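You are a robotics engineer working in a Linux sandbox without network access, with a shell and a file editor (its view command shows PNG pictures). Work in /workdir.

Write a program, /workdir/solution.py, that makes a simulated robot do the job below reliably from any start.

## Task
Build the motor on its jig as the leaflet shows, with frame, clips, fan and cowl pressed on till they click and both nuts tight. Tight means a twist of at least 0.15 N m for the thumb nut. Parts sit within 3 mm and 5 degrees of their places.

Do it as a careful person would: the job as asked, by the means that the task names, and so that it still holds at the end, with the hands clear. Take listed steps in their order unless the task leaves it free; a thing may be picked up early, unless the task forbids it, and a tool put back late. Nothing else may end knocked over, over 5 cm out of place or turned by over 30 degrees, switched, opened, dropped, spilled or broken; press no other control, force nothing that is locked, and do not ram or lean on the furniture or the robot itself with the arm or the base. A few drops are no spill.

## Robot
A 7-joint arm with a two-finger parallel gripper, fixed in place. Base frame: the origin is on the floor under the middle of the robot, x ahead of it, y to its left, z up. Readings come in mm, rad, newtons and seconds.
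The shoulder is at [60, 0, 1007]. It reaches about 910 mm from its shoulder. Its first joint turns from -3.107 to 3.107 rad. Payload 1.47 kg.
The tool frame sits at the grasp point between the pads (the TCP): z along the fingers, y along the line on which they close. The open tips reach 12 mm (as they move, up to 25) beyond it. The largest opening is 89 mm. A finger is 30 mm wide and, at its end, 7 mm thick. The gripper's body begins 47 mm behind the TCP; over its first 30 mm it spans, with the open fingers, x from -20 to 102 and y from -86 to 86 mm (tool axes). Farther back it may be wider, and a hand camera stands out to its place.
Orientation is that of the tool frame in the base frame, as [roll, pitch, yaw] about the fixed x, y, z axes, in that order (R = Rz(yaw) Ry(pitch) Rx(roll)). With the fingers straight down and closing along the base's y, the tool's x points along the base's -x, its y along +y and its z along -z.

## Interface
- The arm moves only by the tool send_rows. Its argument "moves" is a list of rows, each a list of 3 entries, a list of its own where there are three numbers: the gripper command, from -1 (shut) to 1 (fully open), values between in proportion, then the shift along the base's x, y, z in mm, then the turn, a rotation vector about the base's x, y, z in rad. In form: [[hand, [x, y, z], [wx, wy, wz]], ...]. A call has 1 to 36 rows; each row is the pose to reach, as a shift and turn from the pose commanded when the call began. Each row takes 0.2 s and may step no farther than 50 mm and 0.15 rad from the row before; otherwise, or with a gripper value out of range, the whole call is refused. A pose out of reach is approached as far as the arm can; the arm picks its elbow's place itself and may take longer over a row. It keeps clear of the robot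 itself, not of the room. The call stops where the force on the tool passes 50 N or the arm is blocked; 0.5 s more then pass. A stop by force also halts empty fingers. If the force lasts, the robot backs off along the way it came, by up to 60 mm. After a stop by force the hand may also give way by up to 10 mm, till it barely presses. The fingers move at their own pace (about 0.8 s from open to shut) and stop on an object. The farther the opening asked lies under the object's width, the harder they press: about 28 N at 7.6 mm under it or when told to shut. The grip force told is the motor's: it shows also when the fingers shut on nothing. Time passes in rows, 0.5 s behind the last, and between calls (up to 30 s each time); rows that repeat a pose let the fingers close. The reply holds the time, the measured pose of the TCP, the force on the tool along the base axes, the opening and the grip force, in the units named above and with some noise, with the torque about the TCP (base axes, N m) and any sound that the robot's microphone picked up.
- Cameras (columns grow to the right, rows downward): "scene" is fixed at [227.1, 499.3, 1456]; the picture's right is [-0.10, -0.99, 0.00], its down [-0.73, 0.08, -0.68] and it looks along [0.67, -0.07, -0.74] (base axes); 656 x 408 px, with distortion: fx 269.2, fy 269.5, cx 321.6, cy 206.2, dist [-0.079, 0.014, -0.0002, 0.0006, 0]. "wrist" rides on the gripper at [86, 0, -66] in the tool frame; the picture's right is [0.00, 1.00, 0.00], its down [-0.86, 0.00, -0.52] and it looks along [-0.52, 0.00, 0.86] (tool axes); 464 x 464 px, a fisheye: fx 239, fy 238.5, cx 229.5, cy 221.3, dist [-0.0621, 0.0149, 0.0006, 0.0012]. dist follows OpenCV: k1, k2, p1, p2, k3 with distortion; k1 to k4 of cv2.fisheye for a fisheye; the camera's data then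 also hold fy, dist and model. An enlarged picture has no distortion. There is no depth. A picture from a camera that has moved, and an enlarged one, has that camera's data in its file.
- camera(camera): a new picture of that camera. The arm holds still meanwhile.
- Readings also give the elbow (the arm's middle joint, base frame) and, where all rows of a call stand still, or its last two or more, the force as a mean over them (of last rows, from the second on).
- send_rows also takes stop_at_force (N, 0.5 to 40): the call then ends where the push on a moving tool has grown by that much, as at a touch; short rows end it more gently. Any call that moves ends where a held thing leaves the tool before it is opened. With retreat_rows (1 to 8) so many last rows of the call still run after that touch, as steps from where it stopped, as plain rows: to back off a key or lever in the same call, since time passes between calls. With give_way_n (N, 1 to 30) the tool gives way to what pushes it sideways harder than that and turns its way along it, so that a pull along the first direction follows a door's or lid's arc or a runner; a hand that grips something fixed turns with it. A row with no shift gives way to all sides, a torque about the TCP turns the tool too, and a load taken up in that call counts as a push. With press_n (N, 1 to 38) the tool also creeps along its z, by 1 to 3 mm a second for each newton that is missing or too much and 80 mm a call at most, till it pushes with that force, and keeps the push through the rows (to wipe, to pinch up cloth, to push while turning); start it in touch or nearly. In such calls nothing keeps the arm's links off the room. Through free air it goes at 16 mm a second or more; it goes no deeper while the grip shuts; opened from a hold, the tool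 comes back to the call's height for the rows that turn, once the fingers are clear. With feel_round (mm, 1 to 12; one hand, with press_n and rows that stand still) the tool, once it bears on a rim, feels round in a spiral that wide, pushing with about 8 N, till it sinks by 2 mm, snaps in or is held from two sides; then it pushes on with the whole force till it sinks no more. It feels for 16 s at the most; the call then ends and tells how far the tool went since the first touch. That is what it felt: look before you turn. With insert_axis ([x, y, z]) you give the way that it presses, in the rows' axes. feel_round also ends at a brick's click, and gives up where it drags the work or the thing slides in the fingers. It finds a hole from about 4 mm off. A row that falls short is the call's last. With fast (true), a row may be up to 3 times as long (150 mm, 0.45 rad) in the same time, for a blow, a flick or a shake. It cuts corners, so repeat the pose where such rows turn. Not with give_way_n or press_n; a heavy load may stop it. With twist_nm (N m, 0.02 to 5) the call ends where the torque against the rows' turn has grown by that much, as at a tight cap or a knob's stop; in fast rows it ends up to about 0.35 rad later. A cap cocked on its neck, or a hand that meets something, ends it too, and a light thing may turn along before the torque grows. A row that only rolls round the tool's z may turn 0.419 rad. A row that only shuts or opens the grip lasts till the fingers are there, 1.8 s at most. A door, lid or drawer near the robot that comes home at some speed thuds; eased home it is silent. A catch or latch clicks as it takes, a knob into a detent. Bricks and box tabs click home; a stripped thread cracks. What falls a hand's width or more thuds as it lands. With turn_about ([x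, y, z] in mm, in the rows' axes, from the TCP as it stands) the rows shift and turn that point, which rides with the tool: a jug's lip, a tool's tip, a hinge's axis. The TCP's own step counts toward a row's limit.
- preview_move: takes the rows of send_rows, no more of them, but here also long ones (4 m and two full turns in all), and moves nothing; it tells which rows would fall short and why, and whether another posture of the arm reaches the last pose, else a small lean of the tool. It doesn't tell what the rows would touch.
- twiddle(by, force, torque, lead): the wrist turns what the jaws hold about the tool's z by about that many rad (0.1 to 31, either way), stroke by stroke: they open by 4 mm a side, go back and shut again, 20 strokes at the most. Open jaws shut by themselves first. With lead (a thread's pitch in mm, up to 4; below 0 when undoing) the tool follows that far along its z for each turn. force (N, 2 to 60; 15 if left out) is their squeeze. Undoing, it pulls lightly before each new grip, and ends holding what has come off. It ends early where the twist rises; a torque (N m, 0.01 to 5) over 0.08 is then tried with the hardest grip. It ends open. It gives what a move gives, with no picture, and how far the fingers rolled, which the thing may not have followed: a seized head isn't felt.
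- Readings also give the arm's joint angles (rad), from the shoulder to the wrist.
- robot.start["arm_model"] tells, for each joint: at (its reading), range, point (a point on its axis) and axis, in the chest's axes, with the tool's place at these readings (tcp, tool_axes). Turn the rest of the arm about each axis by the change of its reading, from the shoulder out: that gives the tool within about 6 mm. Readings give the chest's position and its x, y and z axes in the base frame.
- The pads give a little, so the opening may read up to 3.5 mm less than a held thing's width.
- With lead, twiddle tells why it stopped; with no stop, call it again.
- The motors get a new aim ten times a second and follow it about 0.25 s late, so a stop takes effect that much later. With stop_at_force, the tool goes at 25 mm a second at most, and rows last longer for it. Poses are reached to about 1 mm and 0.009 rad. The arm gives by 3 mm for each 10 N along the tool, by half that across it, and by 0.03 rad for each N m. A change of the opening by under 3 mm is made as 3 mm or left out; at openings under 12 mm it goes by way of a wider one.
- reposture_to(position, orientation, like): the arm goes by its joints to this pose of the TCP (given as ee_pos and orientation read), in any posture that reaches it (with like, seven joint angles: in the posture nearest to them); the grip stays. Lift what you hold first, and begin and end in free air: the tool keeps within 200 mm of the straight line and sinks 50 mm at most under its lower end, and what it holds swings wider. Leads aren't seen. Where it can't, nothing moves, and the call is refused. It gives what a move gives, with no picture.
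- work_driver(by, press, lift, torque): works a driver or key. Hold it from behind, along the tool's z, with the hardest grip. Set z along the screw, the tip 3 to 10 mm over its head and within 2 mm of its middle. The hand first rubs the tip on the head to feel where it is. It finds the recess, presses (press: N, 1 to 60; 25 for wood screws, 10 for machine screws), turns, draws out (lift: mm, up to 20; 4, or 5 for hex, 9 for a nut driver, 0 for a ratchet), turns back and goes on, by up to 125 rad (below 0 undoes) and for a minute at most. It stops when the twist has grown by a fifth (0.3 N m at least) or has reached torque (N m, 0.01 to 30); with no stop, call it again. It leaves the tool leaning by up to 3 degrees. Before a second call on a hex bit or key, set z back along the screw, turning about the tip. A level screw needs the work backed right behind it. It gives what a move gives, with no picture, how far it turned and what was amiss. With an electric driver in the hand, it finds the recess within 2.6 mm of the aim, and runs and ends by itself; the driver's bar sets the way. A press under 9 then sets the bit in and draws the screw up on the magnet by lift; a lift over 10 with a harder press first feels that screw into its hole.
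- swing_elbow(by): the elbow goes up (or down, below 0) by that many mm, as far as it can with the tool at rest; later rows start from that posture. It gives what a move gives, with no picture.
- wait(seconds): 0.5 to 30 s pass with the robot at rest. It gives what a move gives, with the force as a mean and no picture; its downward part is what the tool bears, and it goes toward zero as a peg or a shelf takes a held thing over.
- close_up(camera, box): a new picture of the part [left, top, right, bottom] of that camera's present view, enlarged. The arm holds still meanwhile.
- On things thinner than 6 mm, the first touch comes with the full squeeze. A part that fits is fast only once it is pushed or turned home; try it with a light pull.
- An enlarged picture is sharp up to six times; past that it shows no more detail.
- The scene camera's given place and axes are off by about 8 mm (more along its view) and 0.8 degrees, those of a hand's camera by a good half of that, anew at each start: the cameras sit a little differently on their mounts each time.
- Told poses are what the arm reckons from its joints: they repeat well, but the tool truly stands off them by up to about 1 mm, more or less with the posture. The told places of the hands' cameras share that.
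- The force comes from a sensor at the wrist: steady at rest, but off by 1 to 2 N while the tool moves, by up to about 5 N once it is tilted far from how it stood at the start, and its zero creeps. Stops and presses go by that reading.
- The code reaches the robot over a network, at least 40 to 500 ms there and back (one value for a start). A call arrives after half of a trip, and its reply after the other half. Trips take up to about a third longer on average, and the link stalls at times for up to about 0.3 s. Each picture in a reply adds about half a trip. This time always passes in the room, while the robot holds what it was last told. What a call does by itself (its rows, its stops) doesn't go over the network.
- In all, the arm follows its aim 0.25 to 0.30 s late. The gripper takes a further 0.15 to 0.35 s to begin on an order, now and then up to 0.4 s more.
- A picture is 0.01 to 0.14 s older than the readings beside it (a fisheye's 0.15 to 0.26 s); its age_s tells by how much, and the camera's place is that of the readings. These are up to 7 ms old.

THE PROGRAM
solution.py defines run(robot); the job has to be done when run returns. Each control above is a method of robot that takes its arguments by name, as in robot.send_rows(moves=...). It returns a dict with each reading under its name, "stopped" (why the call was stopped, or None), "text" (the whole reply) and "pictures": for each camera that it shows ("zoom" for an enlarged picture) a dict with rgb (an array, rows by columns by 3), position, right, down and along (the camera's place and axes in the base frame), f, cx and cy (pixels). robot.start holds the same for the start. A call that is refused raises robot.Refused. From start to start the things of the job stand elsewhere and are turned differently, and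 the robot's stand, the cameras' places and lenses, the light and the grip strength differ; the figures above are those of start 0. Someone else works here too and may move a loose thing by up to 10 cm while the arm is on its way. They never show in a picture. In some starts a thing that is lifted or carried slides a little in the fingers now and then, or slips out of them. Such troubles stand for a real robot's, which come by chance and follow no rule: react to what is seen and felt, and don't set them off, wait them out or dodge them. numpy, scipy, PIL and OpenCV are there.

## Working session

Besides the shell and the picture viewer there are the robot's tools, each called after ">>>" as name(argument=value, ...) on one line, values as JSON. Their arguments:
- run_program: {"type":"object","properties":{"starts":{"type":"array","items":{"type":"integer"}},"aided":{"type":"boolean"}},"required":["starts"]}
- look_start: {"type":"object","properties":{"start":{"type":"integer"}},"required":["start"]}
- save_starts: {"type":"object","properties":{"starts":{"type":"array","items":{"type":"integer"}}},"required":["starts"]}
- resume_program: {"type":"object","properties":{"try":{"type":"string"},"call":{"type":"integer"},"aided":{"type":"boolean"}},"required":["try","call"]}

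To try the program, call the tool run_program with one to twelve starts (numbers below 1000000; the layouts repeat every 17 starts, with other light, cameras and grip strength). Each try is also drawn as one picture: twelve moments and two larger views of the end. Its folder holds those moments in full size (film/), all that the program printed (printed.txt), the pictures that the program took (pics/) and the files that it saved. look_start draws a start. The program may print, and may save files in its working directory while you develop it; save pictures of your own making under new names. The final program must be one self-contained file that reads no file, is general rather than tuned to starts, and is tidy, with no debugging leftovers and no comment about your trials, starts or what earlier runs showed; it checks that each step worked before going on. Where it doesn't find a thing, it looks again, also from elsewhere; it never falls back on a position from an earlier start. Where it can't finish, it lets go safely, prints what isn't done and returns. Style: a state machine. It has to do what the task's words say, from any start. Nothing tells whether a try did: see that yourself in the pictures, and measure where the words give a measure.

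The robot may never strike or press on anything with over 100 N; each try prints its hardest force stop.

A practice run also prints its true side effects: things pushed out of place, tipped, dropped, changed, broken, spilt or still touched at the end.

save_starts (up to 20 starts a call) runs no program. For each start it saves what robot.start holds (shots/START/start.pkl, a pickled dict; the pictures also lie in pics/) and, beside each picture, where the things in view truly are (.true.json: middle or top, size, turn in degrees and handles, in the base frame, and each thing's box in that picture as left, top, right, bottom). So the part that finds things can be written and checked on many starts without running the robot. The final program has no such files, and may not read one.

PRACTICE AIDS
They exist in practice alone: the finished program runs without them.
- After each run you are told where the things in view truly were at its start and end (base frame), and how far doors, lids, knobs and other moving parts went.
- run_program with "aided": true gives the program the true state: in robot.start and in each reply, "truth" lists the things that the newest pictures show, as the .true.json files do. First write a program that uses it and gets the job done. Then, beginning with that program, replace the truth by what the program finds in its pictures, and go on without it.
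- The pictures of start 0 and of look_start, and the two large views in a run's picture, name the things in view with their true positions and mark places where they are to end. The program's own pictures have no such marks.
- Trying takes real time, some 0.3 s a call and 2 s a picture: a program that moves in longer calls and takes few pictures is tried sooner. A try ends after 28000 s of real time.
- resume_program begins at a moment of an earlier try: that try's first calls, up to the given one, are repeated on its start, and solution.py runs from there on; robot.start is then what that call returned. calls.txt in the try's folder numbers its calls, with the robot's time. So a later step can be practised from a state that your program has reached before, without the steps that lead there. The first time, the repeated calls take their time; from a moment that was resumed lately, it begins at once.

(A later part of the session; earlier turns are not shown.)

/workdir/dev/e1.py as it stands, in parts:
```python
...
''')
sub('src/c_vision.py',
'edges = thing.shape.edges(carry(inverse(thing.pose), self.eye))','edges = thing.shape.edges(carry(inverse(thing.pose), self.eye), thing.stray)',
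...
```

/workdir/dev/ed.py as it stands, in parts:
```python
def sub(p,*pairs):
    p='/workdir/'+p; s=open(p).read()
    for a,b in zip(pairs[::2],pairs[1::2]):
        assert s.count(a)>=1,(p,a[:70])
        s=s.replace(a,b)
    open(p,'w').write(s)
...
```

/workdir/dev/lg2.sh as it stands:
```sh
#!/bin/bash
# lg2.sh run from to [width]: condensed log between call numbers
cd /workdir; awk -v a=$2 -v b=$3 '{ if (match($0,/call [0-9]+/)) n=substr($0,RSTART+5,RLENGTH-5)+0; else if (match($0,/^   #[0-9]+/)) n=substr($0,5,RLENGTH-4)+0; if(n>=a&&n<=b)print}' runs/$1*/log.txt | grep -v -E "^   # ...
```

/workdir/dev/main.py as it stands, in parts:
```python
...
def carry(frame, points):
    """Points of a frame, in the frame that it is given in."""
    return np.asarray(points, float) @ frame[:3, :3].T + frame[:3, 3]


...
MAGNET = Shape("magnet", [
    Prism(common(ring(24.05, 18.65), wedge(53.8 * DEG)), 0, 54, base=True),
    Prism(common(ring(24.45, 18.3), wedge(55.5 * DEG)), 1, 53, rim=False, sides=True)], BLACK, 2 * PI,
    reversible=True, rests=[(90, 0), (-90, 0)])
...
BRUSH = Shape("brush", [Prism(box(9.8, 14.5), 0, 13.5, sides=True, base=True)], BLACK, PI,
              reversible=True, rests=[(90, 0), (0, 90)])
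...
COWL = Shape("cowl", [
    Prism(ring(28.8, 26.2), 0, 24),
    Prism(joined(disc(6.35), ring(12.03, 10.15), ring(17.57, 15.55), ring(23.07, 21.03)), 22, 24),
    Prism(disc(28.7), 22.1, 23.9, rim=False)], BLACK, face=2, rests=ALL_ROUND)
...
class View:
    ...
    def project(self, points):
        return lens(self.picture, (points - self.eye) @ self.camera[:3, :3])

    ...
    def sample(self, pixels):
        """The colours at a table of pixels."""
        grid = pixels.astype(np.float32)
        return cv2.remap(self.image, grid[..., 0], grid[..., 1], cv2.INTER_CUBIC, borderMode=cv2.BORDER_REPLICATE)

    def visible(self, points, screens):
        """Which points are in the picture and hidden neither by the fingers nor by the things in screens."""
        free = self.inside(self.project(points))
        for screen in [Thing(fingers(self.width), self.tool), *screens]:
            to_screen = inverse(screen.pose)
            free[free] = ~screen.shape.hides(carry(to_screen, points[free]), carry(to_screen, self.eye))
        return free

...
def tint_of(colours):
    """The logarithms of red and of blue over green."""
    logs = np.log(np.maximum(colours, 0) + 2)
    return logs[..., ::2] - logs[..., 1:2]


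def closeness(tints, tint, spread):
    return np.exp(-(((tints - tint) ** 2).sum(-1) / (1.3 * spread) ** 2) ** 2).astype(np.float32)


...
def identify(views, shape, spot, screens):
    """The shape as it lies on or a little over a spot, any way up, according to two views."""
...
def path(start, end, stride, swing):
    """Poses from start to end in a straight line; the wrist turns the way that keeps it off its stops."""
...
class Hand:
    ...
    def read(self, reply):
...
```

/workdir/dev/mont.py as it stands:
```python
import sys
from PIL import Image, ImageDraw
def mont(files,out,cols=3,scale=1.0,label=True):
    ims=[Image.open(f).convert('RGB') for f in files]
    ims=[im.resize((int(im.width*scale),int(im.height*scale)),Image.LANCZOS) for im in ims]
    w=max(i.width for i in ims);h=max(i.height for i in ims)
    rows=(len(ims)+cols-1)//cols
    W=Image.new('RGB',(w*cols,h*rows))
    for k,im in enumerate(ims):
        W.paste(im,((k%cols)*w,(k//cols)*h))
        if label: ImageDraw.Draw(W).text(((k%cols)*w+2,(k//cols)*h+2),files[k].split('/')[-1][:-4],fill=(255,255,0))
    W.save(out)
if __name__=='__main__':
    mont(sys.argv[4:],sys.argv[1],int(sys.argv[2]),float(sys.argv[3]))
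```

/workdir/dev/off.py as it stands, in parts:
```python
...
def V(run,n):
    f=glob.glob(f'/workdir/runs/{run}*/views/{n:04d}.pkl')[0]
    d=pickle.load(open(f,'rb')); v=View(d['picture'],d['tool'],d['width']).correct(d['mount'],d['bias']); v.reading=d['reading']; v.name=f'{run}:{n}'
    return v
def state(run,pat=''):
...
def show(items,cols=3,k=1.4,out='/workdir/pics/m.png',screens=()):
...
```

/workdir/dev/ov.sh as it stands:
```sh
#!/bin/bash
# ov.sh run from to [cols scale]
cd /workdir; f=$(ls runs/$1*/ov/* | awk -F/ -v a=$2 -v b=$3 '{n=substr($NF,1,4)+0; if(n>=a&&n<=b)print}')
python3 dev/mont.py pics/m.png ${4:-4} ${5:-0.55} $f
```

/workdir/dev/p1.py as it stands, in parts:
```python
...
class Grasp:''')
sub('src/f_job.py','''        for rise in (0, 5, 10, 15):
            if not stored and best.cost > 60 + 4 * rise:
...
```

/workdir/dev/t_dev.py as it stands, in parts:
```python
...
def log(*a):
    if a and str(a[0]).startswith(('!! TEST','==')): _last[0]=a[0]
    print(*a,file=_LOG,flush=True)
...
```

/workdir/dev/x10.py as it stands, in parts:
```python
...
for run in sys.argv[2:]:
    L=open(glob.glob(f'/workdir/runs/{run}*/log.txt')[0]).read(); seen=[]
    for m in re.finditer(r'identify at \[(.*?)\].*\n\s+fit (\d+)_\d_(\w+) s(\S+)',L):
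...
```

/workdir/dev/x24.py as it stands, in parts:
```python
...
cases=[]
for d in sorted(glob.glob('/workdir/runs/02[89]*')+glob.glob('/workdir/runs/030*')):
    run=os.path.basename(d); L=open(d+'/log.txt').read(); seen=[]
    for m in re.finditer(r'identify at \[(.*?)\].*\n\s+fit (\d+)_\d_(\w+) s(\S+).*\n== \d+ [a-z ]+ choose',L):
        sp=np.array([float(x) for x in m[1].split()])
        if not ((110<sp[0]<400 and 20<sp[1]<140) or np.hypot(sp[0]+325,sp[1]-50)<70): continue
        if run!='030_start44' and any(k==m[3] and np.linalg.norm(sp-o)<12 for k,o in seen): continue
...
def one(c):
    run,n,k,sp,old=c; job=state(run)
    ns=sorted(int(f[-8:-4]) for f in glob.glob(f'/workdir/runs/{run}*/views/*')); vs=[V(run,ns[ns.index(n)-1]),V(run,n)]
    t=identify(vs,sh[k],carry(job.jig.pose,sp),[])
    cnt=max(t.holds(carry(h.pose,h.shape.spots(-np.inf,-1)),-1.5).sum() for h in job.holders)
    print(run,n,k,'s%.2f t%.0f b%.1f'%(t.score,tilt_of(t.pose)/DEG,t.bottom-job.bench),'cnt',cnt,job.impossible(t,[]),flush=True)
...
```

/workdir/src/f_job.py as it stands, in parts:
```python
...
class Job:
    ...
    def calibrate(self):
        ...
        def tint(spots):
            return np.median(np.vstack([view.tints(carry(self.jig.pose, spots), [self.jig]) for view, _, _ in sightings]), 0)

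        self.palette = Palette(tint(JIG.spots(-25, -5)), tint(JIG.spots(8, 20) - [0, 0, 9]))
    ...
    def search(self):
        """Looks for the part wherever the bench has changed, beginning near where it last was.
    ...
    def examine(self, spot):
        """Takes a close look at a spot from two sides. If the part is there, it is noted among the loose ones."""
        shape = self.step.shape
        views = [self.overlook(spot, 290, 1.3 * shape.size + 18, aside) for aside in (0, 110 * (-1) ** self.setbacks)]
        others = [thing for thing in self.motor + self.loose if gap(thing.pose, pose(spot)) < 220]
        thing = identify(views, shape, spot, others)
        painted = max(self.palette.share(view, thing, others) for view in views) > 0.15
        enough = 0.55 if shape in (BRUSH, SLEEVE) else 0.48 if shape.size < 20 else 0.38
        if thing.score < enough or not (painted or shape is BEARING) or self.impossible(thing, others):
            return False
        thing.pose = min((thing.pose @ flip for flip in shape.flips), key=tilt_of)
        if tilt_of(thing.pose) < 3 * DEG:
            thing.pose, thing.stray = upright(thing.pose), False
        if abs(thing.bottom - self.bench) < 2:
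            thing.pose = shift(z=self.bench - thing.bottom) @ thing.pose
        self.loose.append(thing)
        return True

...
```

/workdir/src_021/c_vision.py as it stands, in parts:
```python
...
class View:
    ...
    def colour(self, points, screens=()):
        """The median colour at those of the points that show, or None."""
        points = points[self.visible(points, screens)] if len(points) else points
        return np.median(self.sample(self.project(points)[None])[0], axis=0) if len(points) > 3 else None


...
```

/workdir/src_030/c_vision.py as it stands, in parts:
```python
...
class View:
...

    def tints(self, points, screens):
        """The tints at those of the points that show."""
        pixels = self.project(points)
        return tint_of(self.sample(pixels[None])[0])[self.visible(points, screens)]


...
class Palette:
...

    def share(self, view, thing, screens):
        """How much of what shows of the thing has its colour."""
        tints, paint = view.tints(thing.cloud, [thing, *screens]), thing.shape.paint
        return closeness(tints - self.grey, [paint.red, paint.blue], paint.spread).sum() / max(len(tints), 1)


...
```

```bash
cd /workdir/dev; cat > x25.py <<'EOF'
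from off import *
import re,os
from multiprocessing import Pool
sh={'brush':BRUSH,'magnet':MAGNET,'cowl':COWL}
cases=[]
for d in sorted(glob.glob('/workdir/runs/02[789]*')+glob.glob('/workdir/runs/030*')):
    run=os.path.basename(d); L=open(d+'/log.txt').read(); seen=[]
    for m in re.finditer(r'identify at \[(.*?)\].*\n\s+fit (\d+)_\d_(\w+) s(\S+).*\n== \d+ [a-z ]+ choose',L):
        sp=np.array([float(x) for x in m[1].split()])
        if m[3] in sh: cases.append((run,int(m[2]),m[3],sp,m[4]))
def dark(job,v,t):
    p=t.cloud; c=v.sample(v.project(p)[None])[0][v.visible(p,[t])].mean(1)
    b=v.image[closeness(tint_of(v.image),job.palette.bench,0.08)>0.5]
    m=np.median(b.mean(1)) if len(b) else np.nan
    return f"med {np.median(c)/m:.2f} q70 {np.percentile(c,70)/m:.2f} bench {len(b)/464**2:.2f} viewmed {np.median(c)/np.median(v.image):.2f}"
def one(c):
    run,n,k,sp,old=c; job=state(run)
    ns=sorted(int(f[-8:-4]) for f in glob.glob(f'/workdir/runs/{run}*/views/*')); vs=[V(run,ns[ns.index(n)-1]),V(run,n)]
    t=identify(vs,sh[k],carry(job.jig.pose,sp),[])
    print(run,n,k,'s%.2f'%t.score,'|'.join(dark(job,v,t) for v in vs),flush=True)
cv2.setNumThreads(1); print(len(cases))
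with Pool(2) as P: P.map(one,cases,1)
EOF
OMP_NUM_THREADS=1 timeout 570 python3 x25.py
```

```text
71
027_start16 150 magnet s0.87 med 0.44 q70 0.51 bench 0.93 viewmed 0.46|med 0.38 q70 0.41 bench 0.94 viewmed 0.40
027_start17 720 cowl s0.76 med 0.61 q70 0.63 bench 0.61 viewmed 0.75|med 0.59 q70 0.62 bench 0.55 viewmed 0.71
027_start18 186 magnet s0.95 med 0.45 q70 0.49 bench 0.92 viewmed 0.46|med 0.46 q70 0.55 bench 0.88 viewmed 0.47
027_start18 294 brush s0.83 med 0.59 q70 0.64 bench 0.95 viewmed 0.61|med 0.54 q70 0.58 bench 0.91 viewmed 0.56
027_start19 552 cowl s0.77 med 0.52 q70 0.54 bench 0.54 viewmed 0.52|med 0.50 q70 0.52 bench 0.49 viewmed 0.48
027_start19 566 cowl s0.75 med 0.54 q70 0.56 bench 0.61 viewmed 0.55|med 0.54 q70 0.59 bench 0.60 viewmed 0.55
027_start20 147 magnet s0.90 med 0.46 q70 0.57 bench 0.91 viewmed 0.47|med 0.37 q70 0.42 bench 0.92 viewmed 0.38
027_start20 243 brush s0.80 med 0.60 q70 0.64 bench 0.92 viewmed 0.62|med 0.56 q70 0.62 bench 0.87 viewmed 0.58
027_start22 268 brush s0.71 med 0.55 q70 0.60 bench 0.92 viewmed 0.56|med 0.61 q70 0.67 bench 0.91 viewmed 0.62
027_start22 140 magnet s0.91 med 0.46 q70 0.49 bench 0.96 viewmed 0.48|med 0.44 q70 0.54 bench 0.96 viewmed 0.45
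027_start22 294 brush s0.82 med 0.51 q70 0.56 bench 0.98 viewmed 0.50|med 0.50 q70 0.60 bench 0.98 viewmed 0.50
027_start23 129 magnet s0.84 med 0.42 q70 0.45 bench 0.93 viewmed 0.43|med 0.41 q70 0.51 bench 0.96 viewmed 0.43
027_start23 145 magnet s0.58 med 0.56 q70 0.59 bench 0.80 viewmed 0.59|med 0.57 q70 0.59 bench 0.80 viewmed 0.60
027_start23 184 magnet s0.55 med 0.56 q70 0.59 bench 0.81 viewmed 0.59|med 0.58 q70 0.61 bench 0.79 viewmed 0.60
027_start23 199 magnet s0.71 med 0.58 q70 0.60 bench 0.85 viewmed 0.59|med 0.59 q70 0.62 bench 0.86 viewmed 0.61
027_start23 212 magnet s0.56 med 0.57 q70 0.60 bench 0.87 viewmed 0.59|med 0.57 q70 0.61 bench 0.86 viewmed 0.59
027_start23 226 magnet s0.67 med 0.60 q70 0.64 bench 0.87 viewmed 0.61|med 0.59 q70 0.64 bench 0.88 viewmed 0.61
027_start23 240 magnet s0.61 med 0.59 q70 0.64 bench 0.87 viewmed 0.61|med 0.58 q70 0.63 bench 0.86 viewmed 0.59
027_start23 253 magnet s0.65 med 0.60 q70 0.65 bench 0.86 viewmed 0.61|med 0.59 q70 0.65 bench 0.87 viewmed 0.61
027_start23 267 magnet s0.60 med 0.60 q70 0.65 bench 0.86 viewmed 0.61|med 0.58 q70 0.64 bench 0.85 viewmed 0.59
027_start23 282 magnet s0.67 med 0.59 q70 0.64 bench 0.87 viewmed 0.61|med 0.59 q70 0.64 bench 0.88 viewmed 0.61
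027_start23 296 magnet s0.62 med 0.59 q70 0.64 bench 0.86 viewmed 0.60|med 0.58 q70 0.64 bench 0.85 viewmed 0.59
027_start23 305 magnet s0.65 med 0.56 q70 0.59 bench 0.75 viewmed 0.59|med 0.56 q70 0.60 bench 0.85 viewmed 0.58
027_start23 319 magnet s0.65 med 0.56 q70 0.59 bench 0.80 viewmed 0.58|med 0.56 q70 0.59 bench 0.89 viewmed 0.58
027_start23 332 magnet s0.66 med 0.56 q70 0.59 bench 0.81 viewmed 0.58|med 0.56 q70 0.60 bench 0.87 viewmed 0.58
027_start23 348 magnet s0.65 med 0.57 q70 0.60 bench 0.76 viewmed 0.60|med 0.56 q70 0.60 bench 0.87 viewmed 0.59
027_start23 361 magnet s0.66 med 0.56 q70 0.60 bench 0.77 viewmed 0.59|med 0.56 q70 0.59 bench 0.86 viewmed 0.58
027_start23 377 magnet s0.64 med 0.57 q70 0.60 bench 0.72 viewmed 0.61|med 0.57 q70 0.60 bench 0.86 viewmed 0.61
027_start23 390 magnet s0.66 med 0.56 q70 0.60 bench 0.82 viewmed 0.59|med 0.55 q70 0.59 bench 0.87 viewmed 0.57
028_start25 137 magnet s0.72 med 0.53 q70 0.61 bench 0.74 viewmed 0.55|med 0.49 q70 0.57 bench 0.73 viewmed 0.51
028_start26 144 magnet s0.84 med 0.46 q70 0.49 bench 0.95 viewmed 0.47|med 0.39 q70 0.46 bench 0.95 viewmed 0.39
028_start27 134 magnet s0.94 med 0.43 q70 0.45 bench 0.78 viewmed 0.46|med 0.40 q70 0.43 bench 0.88 viewmed 0.42
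028_start26 560 cowl s0.68 med 0.56 q70 0.59 bench 0.76 viewmed 0.60|med 0.54 q70 0.57 bench 0.72 viewmed 0.57
028_start27 171 magnet s0.69 med 0.53 q70 0.62 bench 0.59 viewmed 0.58|med 0.51 q70 0.60 bench 0.58 viewmed 0.55
028_start28 138 magnet s0.76 med 0.55 q70 0.59 bench 0.88 viewmed 0.58|med 0.55 q70 0.58 bench 0.88 viewmed 0.57
028_start28 200 magnet s0.89 med 0.43 q70 0.46 bench 0.83 viewmed 0.45|med 0.48 q70 0.57 bench 0.78 viewmed 0.52
028_start28 316 brush s0.92 med 0.57 q70 0.59 bench 0.98 viewmed 0.58|med 0.48 q70 0.59 bench 0.98 viewmed 0.49
028_start29 125 magnet s0.73 med 0.45 q70 0.47 bench 0.95 viewmed 0.46|med 0.43 q70 0.52 bench 0.95 viewmed 0.44
028_start30 535 cowl s0.73 med 0.53 q70 0.56 bench 0.82 viewmed 0.56|med 0.49 q70 0.51 bench 0.80 viewmed 0.52
028_start31 618 cowl s0.76 med 0.54 q70 0.57 bench 0.82 viewmed 0.57|med 0.51 q70 0.52 bench 0.80 viewmed 0.53
028_start32 162 magnet s0.90 med 0.61 q70 0.65 bench 0.85 viewmed 0.63|med 0.57 q70 0.64 bench 0.87 viewmed 0.59
028_start32 232 magnet s0.81 med 0.52 q70 0.58 bench 0.92 viewmed 0.53|med 0.51 q70 0.57 bench 0.87 viewmed 0.52
029_start33 131 magnet s0.81 med 0.44 q70 0.50 bench 0.97 viewmed 0.44|med 0.40 q70 0.46 bench 0.95 viewmed 0.41
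029_start33 299 brush s0.78 med 0.56 q70 0.59 bench 0.95 viewmed 0.58|med 0.56 q70 0.67 bench 0.95 viewmed 0.58
029_start33 330 brush s0.79 med 0.54 q70 0.58 bench 0.96 viewmed 0.56|med 0.55 q70 0.57 bench 0.95 viewmed 0.57
029_start34 284 brush s0.79 med 0.57 q70 0.62 bench 0.93 viewmed 0.60|med 0.61 q70 0.70 bench 0.91 viewmed 0.64
029_start34 160 magnet s0.85 med 0.60 q70 0.62 bench 0.83 viewmed 0.63|med 0.63 q70 0.69 bench 0.85 viewmed 0.66
029_start35 153 magnet s0.73 med 0.51 q70 0.53 bench 0.83 viewmed 0.53|med 0.52 q70 0.54 bench 0.85 viewmed 0.53
029_start35 183 magnet s0.73 med 0.53 q70 0.55 bench 0.84 viewmed 0.55|med 0.51 q70 0.54 bench 0.82 viewmed 0.53
029_start37 118 magnet s0.64 med 0.55 q70 0.65 bench 0.86 viewmed 0.58|med 0.52 q70 0.61 bench 0.85 viewmed 0.54
029_start35 598 cowl s0.71 med 0.57 q70 0.58 bench 0.76 viewmed 0.60|med 0.56 q70 0.60 bench 0.69 viewmed 0.59
029_start37 182 magnet s0.71 med 0.53 q70 0.61 bench 0.87 viewmed 0.54|med 0.49 q70 0.59 bench 0.89 viewmed 0.50
029_start37 292 brush s0.92 med 0.59 q70 0.62 bench 0.90 viewmed 0.60|med 0.61 q70 0.67 bench 0.89 viewmed 0.62
029_start38 177 magnet s0.90 med 0.48 q70 0.51 bench 0.96 viewmed 0.48|med 0.49 q70 0.57 bench 0.96 viewmed 0.50
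029_start38 208 magnet s0.65 med 0.56 q70 0.61 bench 0.85 viewmed 0.58|med 0.53 q70 0.58 bench 0.85 viewmed 0.54
029_start39 224 brush s0.77 med 0.58 q70 0.59 bench 0.97 viewmed 0.59|med 0.56 q70 0.61 bench 0.92 viewmed 0.58
029_start38 225 magnet s0.67 med 0.57 q70 0.60 bench 0.88 viewmed 0.59|med 0.58 q70 0.61 bench 0.89 viewmed 0.60
029_start39 275 brush s0.89 med 0.52 q70 0.59 bench 0.90 viewmed 0.53|med 0.59 q70 0.63 bench 0.83 viewmed 0.59
030_start41 188 magnet s0.95 med 0.43 q70 0.48 bench 0.96 viewmed 0.43|med 0.48 q70 0.55 bench 0.95 viewmed 0.49
030_start41 267 brush s0.32 med 0.66 q70 0.70 bench 0.23 viewmed 1.05|med 0.45 q70 0.47 bench 0.28 viewmed 0.63
029_start39 634 cowl s0.65 med 0.51 q70 0.53 bench 0.80 viewmed 0.55|med 0.50 q70 0.53 bench 0.76 viewmed 0.53
030_start41 298 brush s0.95 med 0.56 q70 0.59 bench 0.98 viewmed 0.58|med 0.45 q70 0.58 bench 0.98 viewmed 0.46
030_start44 314 brush s0.69 med 1.00 q70 1.08 bench 0.69 viewmed 1.02|med 1.04 q70 1.11 bench 0.71 viewmed 1.06
030_start44 367 brush s0.60 med 0.80 q70 1.02 bench 0.67 viewmed 0.82|med 0.85 q70 1.04 bench 0.70 viewmed 0.88
030_start44 555 brush s0.61 med 1.04 q70 1.09 bench 0.67 viewmed 1.05|med 1.00 q70 1.08 bench 0.70 viewmed 1.02
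030_start44 593 brush s0.60 med 0.88 q70 1.11 bench 0.68 viewmed 0.89|med 0.89 q70 1.04 bench 0.76 viewmed 0.91
030_start44 623 brush s0.55 med 1.02 q70 1.13 bench 0.67 viewmed 1.04|med 1.06 q70 1.16 bench 0.70 viewmed 1.09
030_start44 650 brush s0.61 med 0.87 q70 1.10 bench 0.67 viewmed 0.89|med 0.94 q70 1.03 bench 0.76 viewmed 0.95
030_start44 676 brush s0.58 med 1.08 q70 1.18 bench 0.67 viewmed 1.09|med 1.08 q70 1.17 bench 0.70 viewmed 1.10
030_start46 125 magnet s0.71 med 0.43 q70 0.45 bench 0.95 viewmed 0.44|med 0.42 q70 0.52 bench 0.95 viewmed 0.43
030_start47 142 magnet s0.79 med 0.40 q70 0.48 bench 0.75 viewmed 0.42|med 0.34 q70 0.35 bench 0.75 viewmed 0.35
```

```bash
cd /workdir/dev; cat > /tmp/e4.py <<'EOF'
from ed import *
sub('src/c_vision.py',
'''    def tints(self, points, screens):
        """The tints at those of the points that show."""
        pixels = self.project(points)
        return tint_of(self.sample(pixels[None])[0])[self.visible(points, screens)]
''',
'''    def colours(self, points, screens):
        """The colours at those of the points that show."""
        return self.sample(self.project(points)[None])[0][self.visible(points, screens)]
''',
'''    def share(self, view, thing, screens):
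        """How much of what shows of the thing has its colour."""
        tints, paint = view.tints(thing.cloud, [thing, *screens]), thing.shape.paint
        return closeness(tints - self.grey, [paint.red, paint.blue], paint.spread).sum() / max(len(tints), 1)
''',
'''    def bears_out(self, view, thing, screens):
        """Whether the view shows the thing's colour in its place, and little there that is too light for it."""
        colours, paint = view.colours(thing.cloud, [thing, *screens]), thing.shape.paint
        bench = view.image[closeness(tint_of(view.image), self.bench, 0.08) > 0.5]
        painted = closeness(tint_of(colours) - self.grey, [paint.red, paint.blue], paint.spread)
        too_light = colours.mean(1) > paint.lightest * (bench.mean() if len(bench) else np.inf)
        return painted.sum() > 0.15 * len(colours) and too_light.mean() < 0.25
''')
sub('src/f_job.py',
'''            return np.median(np.vstack([view.tints(carry(self.jig.pose, spots), [self.jig]) for view, _, _ in sightings]), 0)
''',
'''            colours = [view.colours(carry(self.jig.pose, spots), [self.jig]) for view, _, _ in sightings]
            return np.median(tint_of(np.vstack(colours)), axis=0)
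''',
'''        painted = max(self.palette.share(view, thing, others) for view in views) > 0.15
''',
'''        painted = any(self.palette.bears_out(view, thing, others) for view in views)
''')
EOF
PYTHONPATH=. python3 /tmp/e4.py; cd ..; echo '{"until":99,"slips":6,"seed":5}' > dev/cfg.json; dev/build.sh t_dev.py; cd dev
cat > x26.py <<'EOF'
from off import *
for run,n,sp,sh in (('030_start44',593,(-298,79,-33.6),BRUSH),('030_start44',367,(-298.07,78.77,-33.6),BRUSH),('030_start41',298,None,BRUSH),('027_start17',720,None,COWL)):
    import re
    L=open(glob.glob(f'/workdir/runs/{run}*/log.txt')[0]).read()
    m=re.search(r'identify at \[(.*?)\].*\n\s+fit %04d'%n,L); sp=np.array([float(x) for x in m[1].split()])
    job=state(run); ns=sorted(int(f[-8:-4]) for f in glob.glob(f'/workdir/runs/{run}*/views/*')); vs=[V(run,ns[ns.index(n)-1]),V(run,n)]
    t=identify(vs,sh,carry(job.jig.pose,sp),[]); print(run,n,[job.palette.bears_out(v,t,[]) for v in vs])
EOF
python3 x26.py
```

```text
030_start44 593 [np.False_, np.False_]
030_start44 367 [np.False_, np.False_]
030_start41 298 [np.True_, np.True_]
027_start17 720 [np.True_, np.True_]
```

>>> run_program(starts=[49,50,51,52,53,54,55,56])

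```text
start 49: the program ran to its end; ended at 1956 s after 701 calls; force stops 0; side effects: none; picture: runs/031_start49/film.png
truly, at the start (base frame, mm): drive end shield middle [375.0, 267.0, 752.0], turned -19.0 degrees; small ball bearing middle [765.0, 197.0, 762.0], turned -45.0 degrees; small ball bearing middle [804.0, 158.0, 762.0], turned -45.0 degrees; curved magnet middle [325.0, 502.0, 767.0], turned -66.0 degrees; curved magnet middle [334.0, 412.0, 767.0], turned 105.0 degrees; small armature middle [400.0, 520.0, 821.0], turned -45.0 degrees; brush plate middle [861.0, 101.0, 764.0], turned -45.0 degrees; small carbon brush middle [583.0, 28.0, 747.0], turned -12.0 degrees; spacer sleeve middle [793.0, 23.0, 750.0], turned -42.0 degrees; small carbon brush middle [659.0, -31.0, 747.0], turned -14.0 degrees; spacer sleeve middle [686.0, -77.0, 750.0], turned -57.0 degrees; fan end shield middle [457.0, 374.0, 748.0], turned -45.0 degrees; motor frame middle [516.0, 460.0, 795.0], turned -36.0 degrees; brush clip middle [589.0, 81.0, 748.0], turned -3.0 degrees; thumb nut middle [687.0, 19.0, 747.0], turned -48.0 degrees; brush clip middle [617.0, 9.0, 748.0], turned -58.0 degrees
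truly, at the end (base frame, mm): drive end shield middle [595.0, 254.0, 786.0], turned -46.0 degrees; brush plate middle [595.0, 254.0, 850.0], turned -46.0 degrees; spacer sleeve middle [566.0, 285.0, 860.0], turned -74.0 degrees; spacer sleeve middle [625.0, 224.0, 860.0], turned -100.0 degrees; fan end shield middle [595.0, 255.0, 878.0], turned -46.0 degrees; motor frame middle [595.0, 254.0, 839.0], turned -46.0 degrees; brush clip middle [581.0, 240.0, 859.0], turned -46.0 degrees; thumb nut middle [565.0, 285.0, 889.0], turned -117.0 degrees; thumb nut middle [625.0, 223.0, 889.0], turned -100.0 degrees; cooling fan middle [595.0, 255.0, 891.0], turned -89.0 degrees; fan cowl middle [595.0, 255.0, 894.0], turned -88.0 degrees; leaflet middle [792.0, 465.0, 873.0], turned -56.0 degrees
  s4 approach #131: magnet is not where it was
  s4 approach #140: magnet is not where it was
  s4 approach #149: magnet is not where it was
  s4 approach #158: magnet is not where it was
  s4 approach #167: magnet is not where it was
  s4 approach #176: magnet is not where it was
  s4 approach #185: magnet is not where it was
test drop step 4 magnet call 216 row 16/42
  step 4 done after 9 setbacks
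test drop step 5 armature call 252 row 2/33
  s5 bring #256: armature was lost or held up on the way
  step 5 done after 2 setbacks
test drop step 6 brush plate call 288 row 12/35
  step 6 done after 2 setbacks
test drop step 7 brush call 337 row 11/31
  step 7 done after 1 setbacks
test drop step 9 clip call 397 row 14/25
  step 9 done after 1 setbacks
  s10 approach #453: clip is not where it was
  step 10 done after 2 setbacks
test drop step 14 fan end shield call 551 row 0/26
  step 14 done after 1 setbacks
The motor is built.
built 19 real 1785

start 50: the program ran to its end; ended at 2237 s after 1038 calls; force stops 0; side effects: none; picture: runs/031_start50/film.png
truly, at the start (base frame, mm): drive end shield middle [344.0, 318.0, 752.0], turned -35.0 degrees; small ball bearing middle [765.0, 197.0, 762.0], turned -45.0 degrees; small ball bearing middle [804.0, 158.0, 762.0], turned -45.0 degrees; curved magnet middle [250.0, 376.0, 767.0], turned -64.0 degrees; curved magnet middle [399.0, 418.0, 767.0], turned 139.0 degrees; small armature middle [400.0, 520.0, 821.0], turned -45.0 degrees; brush plate middle [861.0, 101.0, 764.0], turned -45.0 degrees; small carbon brush middle [597.0, 51.0, 747.0], turned -48.0 degrees; spacer sleeve middle [702.0, 100.0, 750.0], turned -80.0 degrees; small carbon brush middle [575.0, 73.0, 747.0], turned -14.0 degrees; spacer sleeve middle [663.0, -87.0, 750.0], turned -60.0 degrees; fan end shield middle [479.0, 358.0, 748.0], turned -38.0 degrees; motor frame middle [592.0, 404.0, 795.0], turned -25.0 degrees; brush clip middle [481.0, 99.0, 748.0], turned -50.0 degrees; thumb nut middle [703.0, -9.0, 747.0], turned -50.0 degrees; brush clip middle [585.0, 17.0, 748.0], turned -26.0 degrees
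truly, at the end (base frame, mm): drive end shield middle [506.0, 393.0, 752.0], turned -32.0 degrees; curved magnet middle [497.0, 379.0, 781.0], turned 149.0 degrees; curved magnet middle [516.0, 409.0, 781.0], turned -32.0 degrees; small armature middle [507.0, 394.0, 813.0], turned -137.0 degrees; brush plate middle [506.0, 394.0, 834.0], turned -32.0 degrees; spacer sleeve middle [469.0, 416.0, 842.0], turned -143.0 degrees; fan end shield middle [507.0, 395.0, 864.0], turned 151.0 degrees; motor frame middle [506.0, 393.0, 805.0], turned -32.0 degrees; brush clip middle [495.0, 376.0, 842.0], turned -32.0 degrees; thumb nut middle [703.0, -9.0, 747.0], turned -50.0 degrees; thumb nut middle [807.0, -4.0, 747.0], turned -46.0 degrees; cooling fan middle [647.0, 140.0, 747.0], turned -57.0 degrees; fan cowl middle [769.0, 58.0, 752.0], turned -45.0 degrees
test drop step 0 drive end shield call 49 row 4/22
  step 0 done after 1 setbacks
test drop step 4 magnet call 150 row 10/40
  step 4 done after 1 setbacks
test drop step 6 brush plate call 208 row 1/34
  step 6 done after 1 setbacks
test drop step 7 brush call 244 row 16/24
  step 7 done after 1 setbacks
  step 8 done after 1 setbacks
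  s14 insert #443: fan end shield does not go in
  s14 bring #447: fan end shield does not show in the fing
  s14 recover #449: fan end shield does not show in the fing
  s14 approach #473: fan end shield is not where it was
  s14 choose #586: an end shield is to be had
  s14 choose #695: an end shield is to be had
  s14 choose #812: an end shield is to be had
  s14 choose #921: an end shield is to be had
  s14 choose #1036: an end shield is to be had
Not done: fan end shield, thumb nut, thumb nut, fan, cowl ().
built 14 real 1909

start 51: the program ran to its end; ended at 1858 s after 706 calls; force stops 1, the hardest at 53 N; side effects: none; picture: runs/031_start51/film.png
truly, at the start (base frame, mm): drive end shield middle [334.0, 317.0, 752.0], turned -24.0 degrees; small ball bearing middle [765.0, 197.0, 762.0], turned -45.0 degrees; small ball bearing middle [804.0, 159.0, 762.0], turned -43.0 degrees; curved magnet middle [297.0, 513.0, 767.0], turned -61.0 degrees; curved magnet middle [380.0, 438.0, 767.0], turned 177.0 degrees; small armature middle [400.0, 520.0, 821.0], turned -45.0 degrees; brush plate middle [861.0, 101.0, 764.0], turned -45.0 degrees; small carbon brush middle [577.0, 80.0, 747.0], turned -69.0 degrees; spacer sleeve middle [763.0, -39.0, 750.0], turned -66.0 degrees; small carbon brush middle [595.0, 8.0, 747.0], turned -24.0 degrees; spacer sleeve middle [747.0, -102.0, 750.0], turned -66.0 degrees; fan end shield middle [433.0, 361.0, 748.0], turned -45.0 degrees; motor frame middle [506.0, 427.0, 795.0], turned -19.0 degrees; brush clip middle [508.0, 115.0, 748.0], turned -36.0 degrees; thumb nut middle [695.0, -2.0, 747.0], turned -30.0 degrees; brush clip middle [644.0, 37.0, 748.0], turned -32.0 degrees
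truly, at the end (base frame, mm): drive end shield middle [594.0, 255.0, 786.0], turned -46.0 degrees; brush plate middle [594.0, 255.0, 850.0], turned -46.0 degrees; spacer sleeve middle [565.0, 286.0, 860.0], turned -172.0 degrees; fan end shield middle [594.0, 255.0, 878.0], turned 134.0 degrees; motor frame middle [594.0, 255.0, 839.0], turned -46.0 degrees; thumb nut middle [624.0, 224.0, 889.0], turned -101.0 degrees; thumb nut middle [564.0, 286.0, 889.0], turned -145.0 degrees; cooling fan middle [594.0, 255.0, 891.0], turned -54.0 degrees; fan cowl middle [594.0, 255.0, 894.0], turned -84.0 degrees; leaflet middle [817.0, 447.0, 873.0], turned -50.0 degrees
test drop step 2 frame call 87 row 10/18
  step 2 done after 1 setbacks
test drop step 4 magnet call 164 row 16/34
  step 4 done after 4 setbacks
test drop step 5 armature call 242 row 1/33
  step 5 done after 1 setbacks
test drop step 7 brush call 295 row 16/26
  step 7 done after 1 setbacks
  step 8 done after 2 setbacks
  s10 approach #409: clip is not where it was
test drop step 10 clip call 421 row 3/28
  step 10 done after 2 setbacks
test drop step 11 sleeve call 460 row 5/38
  step 11 done after 1 setbacks
  step 12 done after 1 setbacks
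  s14 approach #544: fan end shield is not where it was
  s14 bring #557: fan end shield was lost or held up on th
  step 14 done after 2 setbacks
The motor is built.
built 19 real 1735

start 52: the program ran to its end; ended at 2482 s after 1053 calls; force stops 0; side effects: none; picture: runs/031_start52/film.png
truly, at the start (base frame, mm): drive end shield middle [404.0, 265.0, 752.0], turned -58.0 degrees; small ball bearing middle [765.0, 197.0, 762.0], turned -45.0 degrees; small ball bearing middle [804.0, 158.0, 762.0], turned -45.0 degrees; curved magnet middle [314.0, 364.0, 767.0], turned -17.0 degrees; curved magnet middle [266.0, 403.0, 767.0], turned 165.0 degrees; small armature middle [400.0, 520.0, 821.0], turned -45.0 degrees; brush plate middle [861.0, 101.0, 764.0], turned -45.0 degrees; small carbon brush middle [575.0, 20.0, 747.0], turned -67.0 degrees; spacer sleeve middle [630.0, -58.0, 750.0], turned -42.0 degrees; small carbon brush middle [542.0, 54.0, 747.0], turned -39.0 degrees; spacer sleeve middle [743.0, -76.0, 750.0], turned -48.0 degrees; fan end shield middle [408.0, 385.0, 748.0], turned -46.0 degrees; motor frame middle [495.0, 436.0, 795.0], turned -59.0 degrees; brush clip middle [593.0, 100.0, 748.0], turned -10.0 degrees; thumb nut middle [697.0, -2.0, 747.0], turned -42.0 degrees; brush clip middle [630.0, 115.0, 748.0], turned -24.0 degrees
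truly, at the end (base frame, mm): drive end shield middle [595.0, 254.0, 786.0], turned 134.0 degrees; small armature middle [595.0, 254.0, 827.0], turned -151.0 degrees; brush plate middle [595.0, 254.0, 850.0], turned -46.0 degrees; spacer sleeve middle [566.0, 285.0, 860.0], turned -95.0 degrees; fan end shield middle [595.0, 254.0, 878.0], turned 134.0 degrees; motor frame middle [595.0, 254.0, 839.0], turned 134.0 degrees; thumb nut middle [625.0, 223.0, 889.0], turned -115.0 degrees; brush clip middle [580.0, 240.0, 859.0], turned 134.0 degrees; thumb nut middle [673.0, 156.0, 750.0], turned -41.0 degrees; cooling fan middle [690.0, 128.0, 747.0], turned -28.0 degrees; fan cowl middle [747.0, 65.0, 752.0], turned -34.0 degrees
test drop step 2 frame call 91 row 2/19
  step 2 done after 1 setbacks
test drop step 6 brush plate call 199 row 0/34
  step 6 done after 1 setbacks
test drop step 7 brush call 234 row 4/28
  step 7 done after 1 setbacks
test drop step 8 brush call 270 row 10/26
  step 8 done after 1 setbacks
test drop step 10 clip call 332 row 2/40
  step 10 done after 1 setbacks
test drop step 16 thumb nut call 491 row 15/40
  s16 choose #578: humb nut is to be had
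  s16 choose #675: humb nut is to be had
  s16 choose #768: humb nut is to be had
  s16 choose #861: humb nut is to be had
  s16 choose #958: humb nut is to be had
  s16 choose #1051: humb nut is to be had
Not done: thumb nut, fan, cowl ().
built 16 real 2030

start 53: the program ran to its end; ended at 1486 s after 607 calls; force stops 0; side effects: mo armature on the floor; picture: runs/031_start53/film.png
truly, at the start (base frame, mm): drive end shield middle [341.0, 290.0, 752.0], turned -25.0 degrees; small ball bearing middle [765.0, 197.0, 762.0], turned -45.0 degrees; small ball bearing middle [804.0, 158.0, 762.0], turned -45.0 degrees; curved magnet middle [272.0, 496.0, 767.0], turned -17.0 degrees; curved magnet middle [321.0, 425.0, 767.0], turned 131.0 degrees; small armature middle [400.0, 520.0, 821.0], turned -45.0 degrees; brush plate middle [861.0, 101.0, 764.0], turned -45.0 degrees; spacer sleeve middle [652.0, 132.0, 750.0], turned -15.0 degrees; small carbon brush middle [604.0, 13.0, 747.0], turned -55.0 degrees; spacer sleeve middle [666.0, -86.0, 750.0], turned -35.0 degrees; fan end shield middle [459.0, 370.0, 748.0], turned -43.0 degrees; motor frame middle [599.0, 382.0, 795.0], turned -29.0 degrees; brush clip middle [629.0, 80.0, 748.0], turned -54.0 degrees; thumb nut middle [690.0, 23.0, 747.0], turned -58.0 degrees; brush clip middle [588.0, 95.0, 748.0], turned -49.0 degrees; thumb nut middle [763.0, -60.0, 747.0], turned -52.0 degrees
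truly, at the end (base frame, mm): drive end shield middle [595.0, 255.0, 786.0], turned -45.0 degrees; small ball bearing middle [804.0, 158.0, 762.0], turned -45.0 degrees; curved magnet middle [582.0, 242.0, 815.0], turned 135.0 degrees; curved magnet middle [608.0, 267.0, 815.0], turned -45.0 degrees; small armature middle [6.0, 932.0, 18.0], turned -109.0 degrees; brush plate middle [861.0, 101.0, 764.0], turned -45.0 degrees; small carbon brush middle [696.0, 106.0, 747.0], turned -69.0 degrees; spacer sleeve middle [652.0, 132.0, 750.0], turned -15.0 degrees; small carbon brush middle [604.0, 13.0, 747.0], turned -55.0 degrees; spacer sleeve middle [666.0, -86.0, 750.0], turned -35.0 degrees; fan end shield middle [458.0, 370.0, 748.0], turned -43.0 degrees; motor frame middle [595.0, 255.0, 839.0], turned -45.0 degrees; brush clip middle [629.0, 80.0, 748.0], turned -54.0 degrees; thumb nut middle [690.0, 23.0, 747.0], turned -58.0 degrees; brush clip middle [588.0, 95.0, 748.0], turned -49.0 degrees; thumb nut middle [763.0, -60.0, 747.0], turned -52.0 degrees
test drop step 1 bearing call 73 row 0/22
  step 1 done after 2 setbacks
test drop step 2 frame call 124 row 1/15
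  step 2 done after 1 setbacks
test drop step 5 armature call 207 row 15/33
  s5 choose #258: rmature is to be had
  s5 choose #329: rmature is to be had
  s5 choose #398: rmature is to be had
  s5 choose #467: rmature is to be had
  s5 choose #536: rmature is to be had
  s5 choose #605: rmature is to be had
Not done: armature, brush plate, brush, brush, clip, clip, sleeve, sleeve, bearing, fan end shield, thumb nut, thumb nut, fan, cowl ().
built 5 real 1279

start 54: the program ran to its end; ended at 1290 s after 510 calls; force stops 0; side effects: none; picture: runs/031_start54/film.png
truly, at the start (base frame, mm): drive end shield middle [426.0, 229.0, 752.0], turned -41.0 degrees; small ball bearing middle [765.0, 197.0, 762.0], turned -45.0 degrees; small ball bearing middle [804.0, 158.0, 762.0], turned -45.0 degrees; curved magnet middle [326.0, 266.0, 767.0], turned -68.0 degrees; curved magnet middle [359.0, 420.0, 767.0], turned 161.0 degrees; small armature middle [400.0, 520.0, 821.0], turned -45.0 degrees; brush plate middle [861.0, 101.0, 764.0], turned -45.0 degrees; small carbon brush middle [534.0, 86.0, 747.0], turned -41.0 degrees; spacer sleeve middle [696.0, 100.0, 750.0], turned -44.0 degrees; small carbon brush middle [643.0, 14.0, 747.0], turned -69.0 degrees; spacer sleeve middle [668.0, -13.0, 750.0], turned -73.0 degrees; fan end shield middle [488.0, 404.0, 748.0], turned -44.0 degrees; motor frame middle [605.0, 408.0, 795.0], turned -38.0 degrees; brush clip middle [541.0, 174.0, 748.0], turned -55.0 degrees; thumb nut middle [700.0, 26.0, 747.0], turned -47.0 degrees; brush clip middle [612.0, 103.0, 748.0], turned -71.0 degrees
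truly, at the end (base frame, mm): drive end shield middle [593.0, 255.0, 786.0], turned -46.0 degrees; small ball bearing middle [593.0, 256.0, 786.0], turned -112.0 degrees; small ball bearing middle [804.0, 158.0, 762.0], turned -45.0 degrees; curved magnet middle [326.0, 266.0, 767.0], turned -68.0 degrees; curved magnet middle [359.0, 420.0, 767.0], turned 161.0 degrees; small armature middle [400.0, 520.0, 821.0], turned -45.0 degrees; brush plate middle [861.0, 101.0, 764.0], turned -45.0 degrees; small carbon brush middle [534.0, 86.0, 747.0], turned -41.0 degrees; spacer sleeve middle [696.0, 100.0, 750.0], turned -44.0 degrees; small carbon brush middle [643.0, 14.0, 747.0], turned -69.0 degrees; spacer sleeve middle [668.0, -13.0, 750.0], turned -73.0 degrees; fan end shield middle [488.0, 404.0, 748.0], turned -44.0 degrees; motor frame middle [536.0, 314.0, 816.0], turned -47.0 degrees; brush clip middle [541.0, 174.0, 748.0], turned -55.0 degrees; thumb nut middle [700.0, 26.0, 747.0], turned -47.0 degrees; brush clip middle [612.0, 103.0, 748.0], turned -71.0 degrees
test drop step 2 frame call 88 row 14/17
  s2 choose #143: rame is to be had
  s2 choose #216: rame is to be had
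  s2 choose #289: rame is to be had
  s2 choose #362: rame is to be had
  s2 choose #435: rame is to be had
  s2 choose #508: rame is to be had
Not done: frame, magnet, magnet, armature, brush plate, brush, brush, clip, clip, sleeve, sleeve, bearing, fan end shield, thumb nut, thumb nut, fan, cowl ().
built 2 real 1439

start 55: the program ran to its end; ended at 1897 s after 736 calls; force stops 0; side effects: none; picture: runs/031_start55/film.png
truly, at the start (base frame, mm): drive end shield middle [442.0, 211.0, 752.0], turned -15.0 degrees; small ball bearing middle [765.0, 197.0, 762.0], turned -45.0 degrees; small ball bearing middle [804.0, 158.0, 762.0], turned -45.0 degrees; curved magnet middle [271.0, 309.0, 767.0], turned -33.0 degrees; curved magnet middle [334.0, 466.0, 767.0], turned 160.0 degrees; small armature middle [400.0, 520.0, 821.0], turned -45.0 degrees; brush plate middle [861.0, 101.0, 764.0], turned -45.0 degrees; small carbon brush middle [596.0, 40.0, 747.0], turned -40.0 degrees; spacer sleeve middle [630.0, -24.0, 750.0], turned -65.0 degrees; small carbon brush middle [600.0, 6.0, 747.0], turned -47.0 degrees; spacer sleeve middle [717.0, -113.0, 750.0], turned -24.0 degrees; fan end shield middle [420.0, 392.0, 748.0], turned -55.0 degrees; motor frame middle [563.0, 416.0, 795.0], turned -68.0 degrees; brush clip middle [492.0, 105.0, 748.0], turned -34.0 degrees; thumb nut middle [678.0, 15.0, 747.0], turned -36.0 degrees; brush clip middle [540.0, 68.0, 748.0], turned -55.0 degrees
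truly, at the end (base frame, mm): drive end shield middle [595.0, 254.0, 786.0], turned -46.0 degrees; brush plate middle [596.0, 254.0, 850.0], turned -46.0 degrees; fan end shield middle [596.0, 255.0, 878.0], turned 134.0 degrees; motor frame middle [595.0, 254.0, 839.0], turned 134.0 degrees; thumb nut middle [565.0, 285.0, 889.0], turned 106.0 degrees; thumb nut middle [625.0, 223.0, 889.0], turned -128.0 degrees; cooling fan middle [596.0, 254.0, 891.0], turned -109.0 degrees; fan cowl middle [596.0, 255.0, 894.0], turned -104.0 degrees; leaflet middle [751.0, 458.0, 873.0], turned -45.0 degrees
  s0 approach #46: drive end shield is not where it was
  step 0 done after 1 setbacks
test drop step 2 frame call 97 row 1/35
  step 2 done after 1 setbacks
  s3 insert #146: magnet does not go in
  s3 insert #154: magnet does not go in
  s3 insert #163: magnet does not go in
  step 3 done after 3 setbacks
  s4 insert #209: magnet does not go in
  s4 recover #211: magnet does not show in the fingers
  step 4 done after 2 setbacks
test drop step 5 armature call 248 row 13/33
  s5 pick #265: armature did not come up with the finger
  s5 pick #291: armature did not come up with the finger
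  step 5 done after 4 setbacks
test drop step 6 brush plate call 311 row 4/34
  step 6 done after 2 setbacks
test drop step 13 bearing call 496 row 0/32
  step 13 done after 1 setbacks
test drop step 14 fan end shield call 536 row 7/43
  step 14 done after 1 setbacks
test drop step 16 thumb nut call 608 row 4/35
  step 16 done after 3 setbacks
The motor is built.
built 19 real 1759

start 56: the program ran to its end; ended at 1548 s after 625 calls; force stops 0; side effects: none; picture: runs/031_start56/film.png
truly, at the start (base frame, mm): drive end shield middle [337.0, 320.0, 752.0], turned -36.0 degrees; small ball bearing middle [765.0, 197.0, 762.0], turned -45.0 degrees; small ball bearing middle [804.0, 158.0, 762.0], turned -45.0 degrees; curved magnet middle [253.0, 429.0, 767.0], turned -28.0 degrees; curved magnet middle [396.0, 421.0, 767.0], turned 131.0 degrees; small armature middle [400.0, 520.0, 821.0], turned -45.0 degrees; brush plate middle [861.0, 101.0, 764.0], turned -45.0 degrees; small carbon brush middle [653.0, 110.0, 747.0], turned -28.0 degrees; spacer sleeve middle [695.0, 115.0, 750.0], turned -43.0 degrees; small carbon brush middle [569.0, 54.0, 747.0], turned -13.0 degrees; spacer sleeve middle [829.0, -35.0, 750.0], turned -81.0 degrees; fan end shield middle [460.0, 348.0, 748.0], turned -39.0 degrees; motor frame middle [526.0, 434.0, 795.0], turned -59.0 degrees; brush clip middle [634.0, 144.0, 748.0], turned -54.0 degrees; thumb nut middle [693.0, 1.0, 747.0], turned -57.0 degrees; brush clip middle [679.0, 179.0, 748.0], turned -69.0 degrees
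truly, at the end (base frame, mm): drive end shield middle [594.0, 255.0, 786.0], turned -46.0 degrees; brush plate middle [593.0, 254.0, 850.0], turned -46.0 degrees; fan end shield middle [594.0, 255.0, 878.0], turned 134.0 degrees; motor frame middle [594.0, 255.0, 839.0], turned 134.0 degrees; thumb nut middle [564.0, 286.0, 889.0], turned -124.0 degrees; thumb nut middle [624.0, 224.0, 889.0], turned -115.0 degrees; cooling fan middle [594.0, 255.0, 891.0], turned -137.0 degrees; fan cowl middle [594.0, 255.0, 894.0], turned -120.0 degrees; leaflet middle [737.0, 481.0, 873.0], turned -44.0 degrees
  s0 approach #46: drive end shield is not where it was
  step 0 done after 1 setbacks
test drop step 3 magnet call 129 row 11/35
  step 3 done after 1 setbacks
test drop step 5 armature call 189 row 4/33
  s5 bring #194: armature does not show in the fingers
  step 5 done after 2 setbacks
test drop step 7 brush call 235 row 5/25
  step 7 done after 1 setbacks
  step 8 done after 1 setbacks
  step 10 done after 1 setbacks
test drop step 11 sleeve call 370 row 0/26
  step 11 done after 1 setbacks
test drop step 13 bearing call 426 row 14/33
  step 13 done after 1 setbacks
  s14 approach #457: fan end shield is not where it was
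  step 14 done after 1 setbacks
test drop step 15 thumb nut call 489 row 0/31
  step 15 done after 1 setbacks
The motor is built.
built 19 real 1514
```

```bash
cd /workdir; dev/lg2.sh 031_start50 405 470 230 | head -60; dev/ov.sh 031_start50 415 452 4 0.5
```

```text
 fit 0407_9_sleeve s0.97 n110 J[-42.97 1.38 76.2 ] yaw179.6 up[0.03 0.07]
 fit 0407_1_sleeve s0.97 n110 J[-42.97 1.38 76.2 ] yaw179.6 up[0.03 0.08]
== 12 sleeve count_in call 407 real 677
 grasp at [800.44 154.7 784.13] wrist 33 tilt 12 room 7 cost 17 span 26.0
 fit 0409_2_bearing s0.99 n154 J[217.27 81.2 -15.98] yaw0.0 up[-0. -0.01]
 #410 7 {'stop': 6} t838 p[217.5 76.9 9.4] F[ 0. -0.1 0.1] w38.1
== 13 bearing bring call 412 real 681
 fit 0414_3_bearing s0.99 n135 J[ 1.27 -43.49 140.14] yaw-0.0 up[-0.15 0.09]
 fit 0415_4_armature s0.91 n312 J[ 1.11 1.06 -20.11] yaw-0.6 up[0.03 0.01]
 slip [ 0.19 0.19 -0.11] [-0.15 -0.09 -0. ]
== 13 bearing insert call 415 real 692
 #419 10 {'stop': 5} t858 p[ 0.8 -3.1 120.9] F[0.1 0. 2.7] w25.9
== 13 bearing check call 421 real 698
 fit 0427_6_bearing s0.99 n131 J[ 0.73 0.73 95.67] yaw0.0 up[ 0.13 -0.06]
 fit 0427_8_bearing s0.99 n131 J[ 0.73 0.74 95.67] yaw0.0 up[ 0.13 -0.06]
== 13 bearing count_in call 427 real 701
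 grasp at [478.33 358.24 762.89] wrist 101 tilt 0 room 41 cost 8 span 58.0
 fit 0430_9_fanendsh s0.79 n350 J[-154.53 -7.56 -34.15] yaw-173.1 up[0.11 0.07]
 #432 8 {'stop': 6} t882 p[-154.4 -7.5 -12.3] F[0.1 0.1 0.4] w69.6
== 14 fan end shield bring call 434 real 707
 fit 0437_0_fanendsh s0.77 n342 J[-43.24 2.33 139.74] yaw-0.3 up[-0.28 -0.12]
 fit 0438_1_brushpla s0.79 n78 J[ 0.54 1.31 69.86] yaw-0.6 up[ 0.01 -0.01]
 slip [ 0.96 0.2 -0.04] [ 0.01 0.28 -0.1 ]
== 14 fan end shield insert call 438 real 721
 #442 10 {'stop': 5} t904 p[ -1. 2.9 143.2] F[-0.5 1.9 -1. ] w58.1 stopped in row 5:
 #443 2 {'pres': 10, 'feel': 3, 'inse': [0, 0, -1]} t921 p[ -0.7 0.9 137.6] F[1.3 4.3 5.8] w57.7 the tool went since the first touch: [-0.7, -1.5, -1.8]
!! SETBACK insert the fan end shield does not go in
 fit 0445_2_fanendsh s0.23 n340 J[ 0.51 1.16 114.57] yaw0.5 up[-0.57 -0.64]
 fit 0445_3_fanendsh s0.50 n333 J[ 1.85 1.27 113.91] yaw0.1 up[-8.29 -0.74]
== 14 fan end shield bring call 445 real 760
 fit 0447_4_fanendsh s0.14 n333 J[-43.76 -0.61 135.61] yaw-1.2 up[0.15 0.73]
 fit 0447_5_fanendsh s0.15 n333 J[-44.61 -1.02 137.51] yaw-1.9 up[0.89 0.18]
!! SETBACK bring the fan end shield does not show in the fingers
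 slip [0. 0. 0.] [-0. -0. -0.]
 fit 0449_6_fanendsh s0.17 n332 J[-43.85 -1.4 135.35] yaw-0.5 up[-0.04 0.49]
 fit 0449_7_fanendsh s0.19 n304 J[-42.11 -1.47 143.37] yaw-0.6 up[-13.53 -0.32]
!! SETBACK recover the fan end shield does not show in the fingers
== 14 fan end shield put_down call 449 real 771
 #451 34 {'stop': 3} t934 p[-159.4 41.9 125.2] F[-1. -0.6 -0.6] w57.7 stopped in row 2:
== 14 fan end shield search call 453 real 790
 identify at [-184.74 -13.45 -33.83] 9s [0.27, 0.23, 0.23, 0.21, 0.19, 0.19, 0.18, 0.17] tilt 155 bottom -12.0
 fit 0459_9_fanendsh s0.20 n371 J[-179.22 13.18 -12.7 ] yaw-159.6 up[-22.1 -9.2]
 identify at [-244.13 -41.05 -33.83] 6s [0.17, 0.17, 0.14, 0.13, 0.12, 0.1, 0.09, 0.09] tilt 157 bottom -12.3
 fit 0463_1_fanendsh s0.07 n361 J[-223.74 -32.67 -21.71] yaw56.4 up[-19.61 11.5 ]
 identify at [-125.36 14.16 -33.83] 10s [0.31, 0.29, 0.28, 0.28, 0.28, 0.27, 0.26, 0.25] tilt 28 bottom -22.7
 fit 0467_3_fanendsh s0.20 n473 J[-124.45 31.69 -39.36] yaw145.4 up[ 0.83 27.22]
 identify at [-180.53 52.32 -33.83] 12s [0.4, 0.39, 0.38, 0.37, 0.36, 0.34, 0.32, 0.29] tilt 178 bottom -0.6
 fit 0471_5_fanendsh s0.36 n351 J[-161.79 38.12 -17.94] yaw-172.3 up[ 0.61 -2.19]
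```

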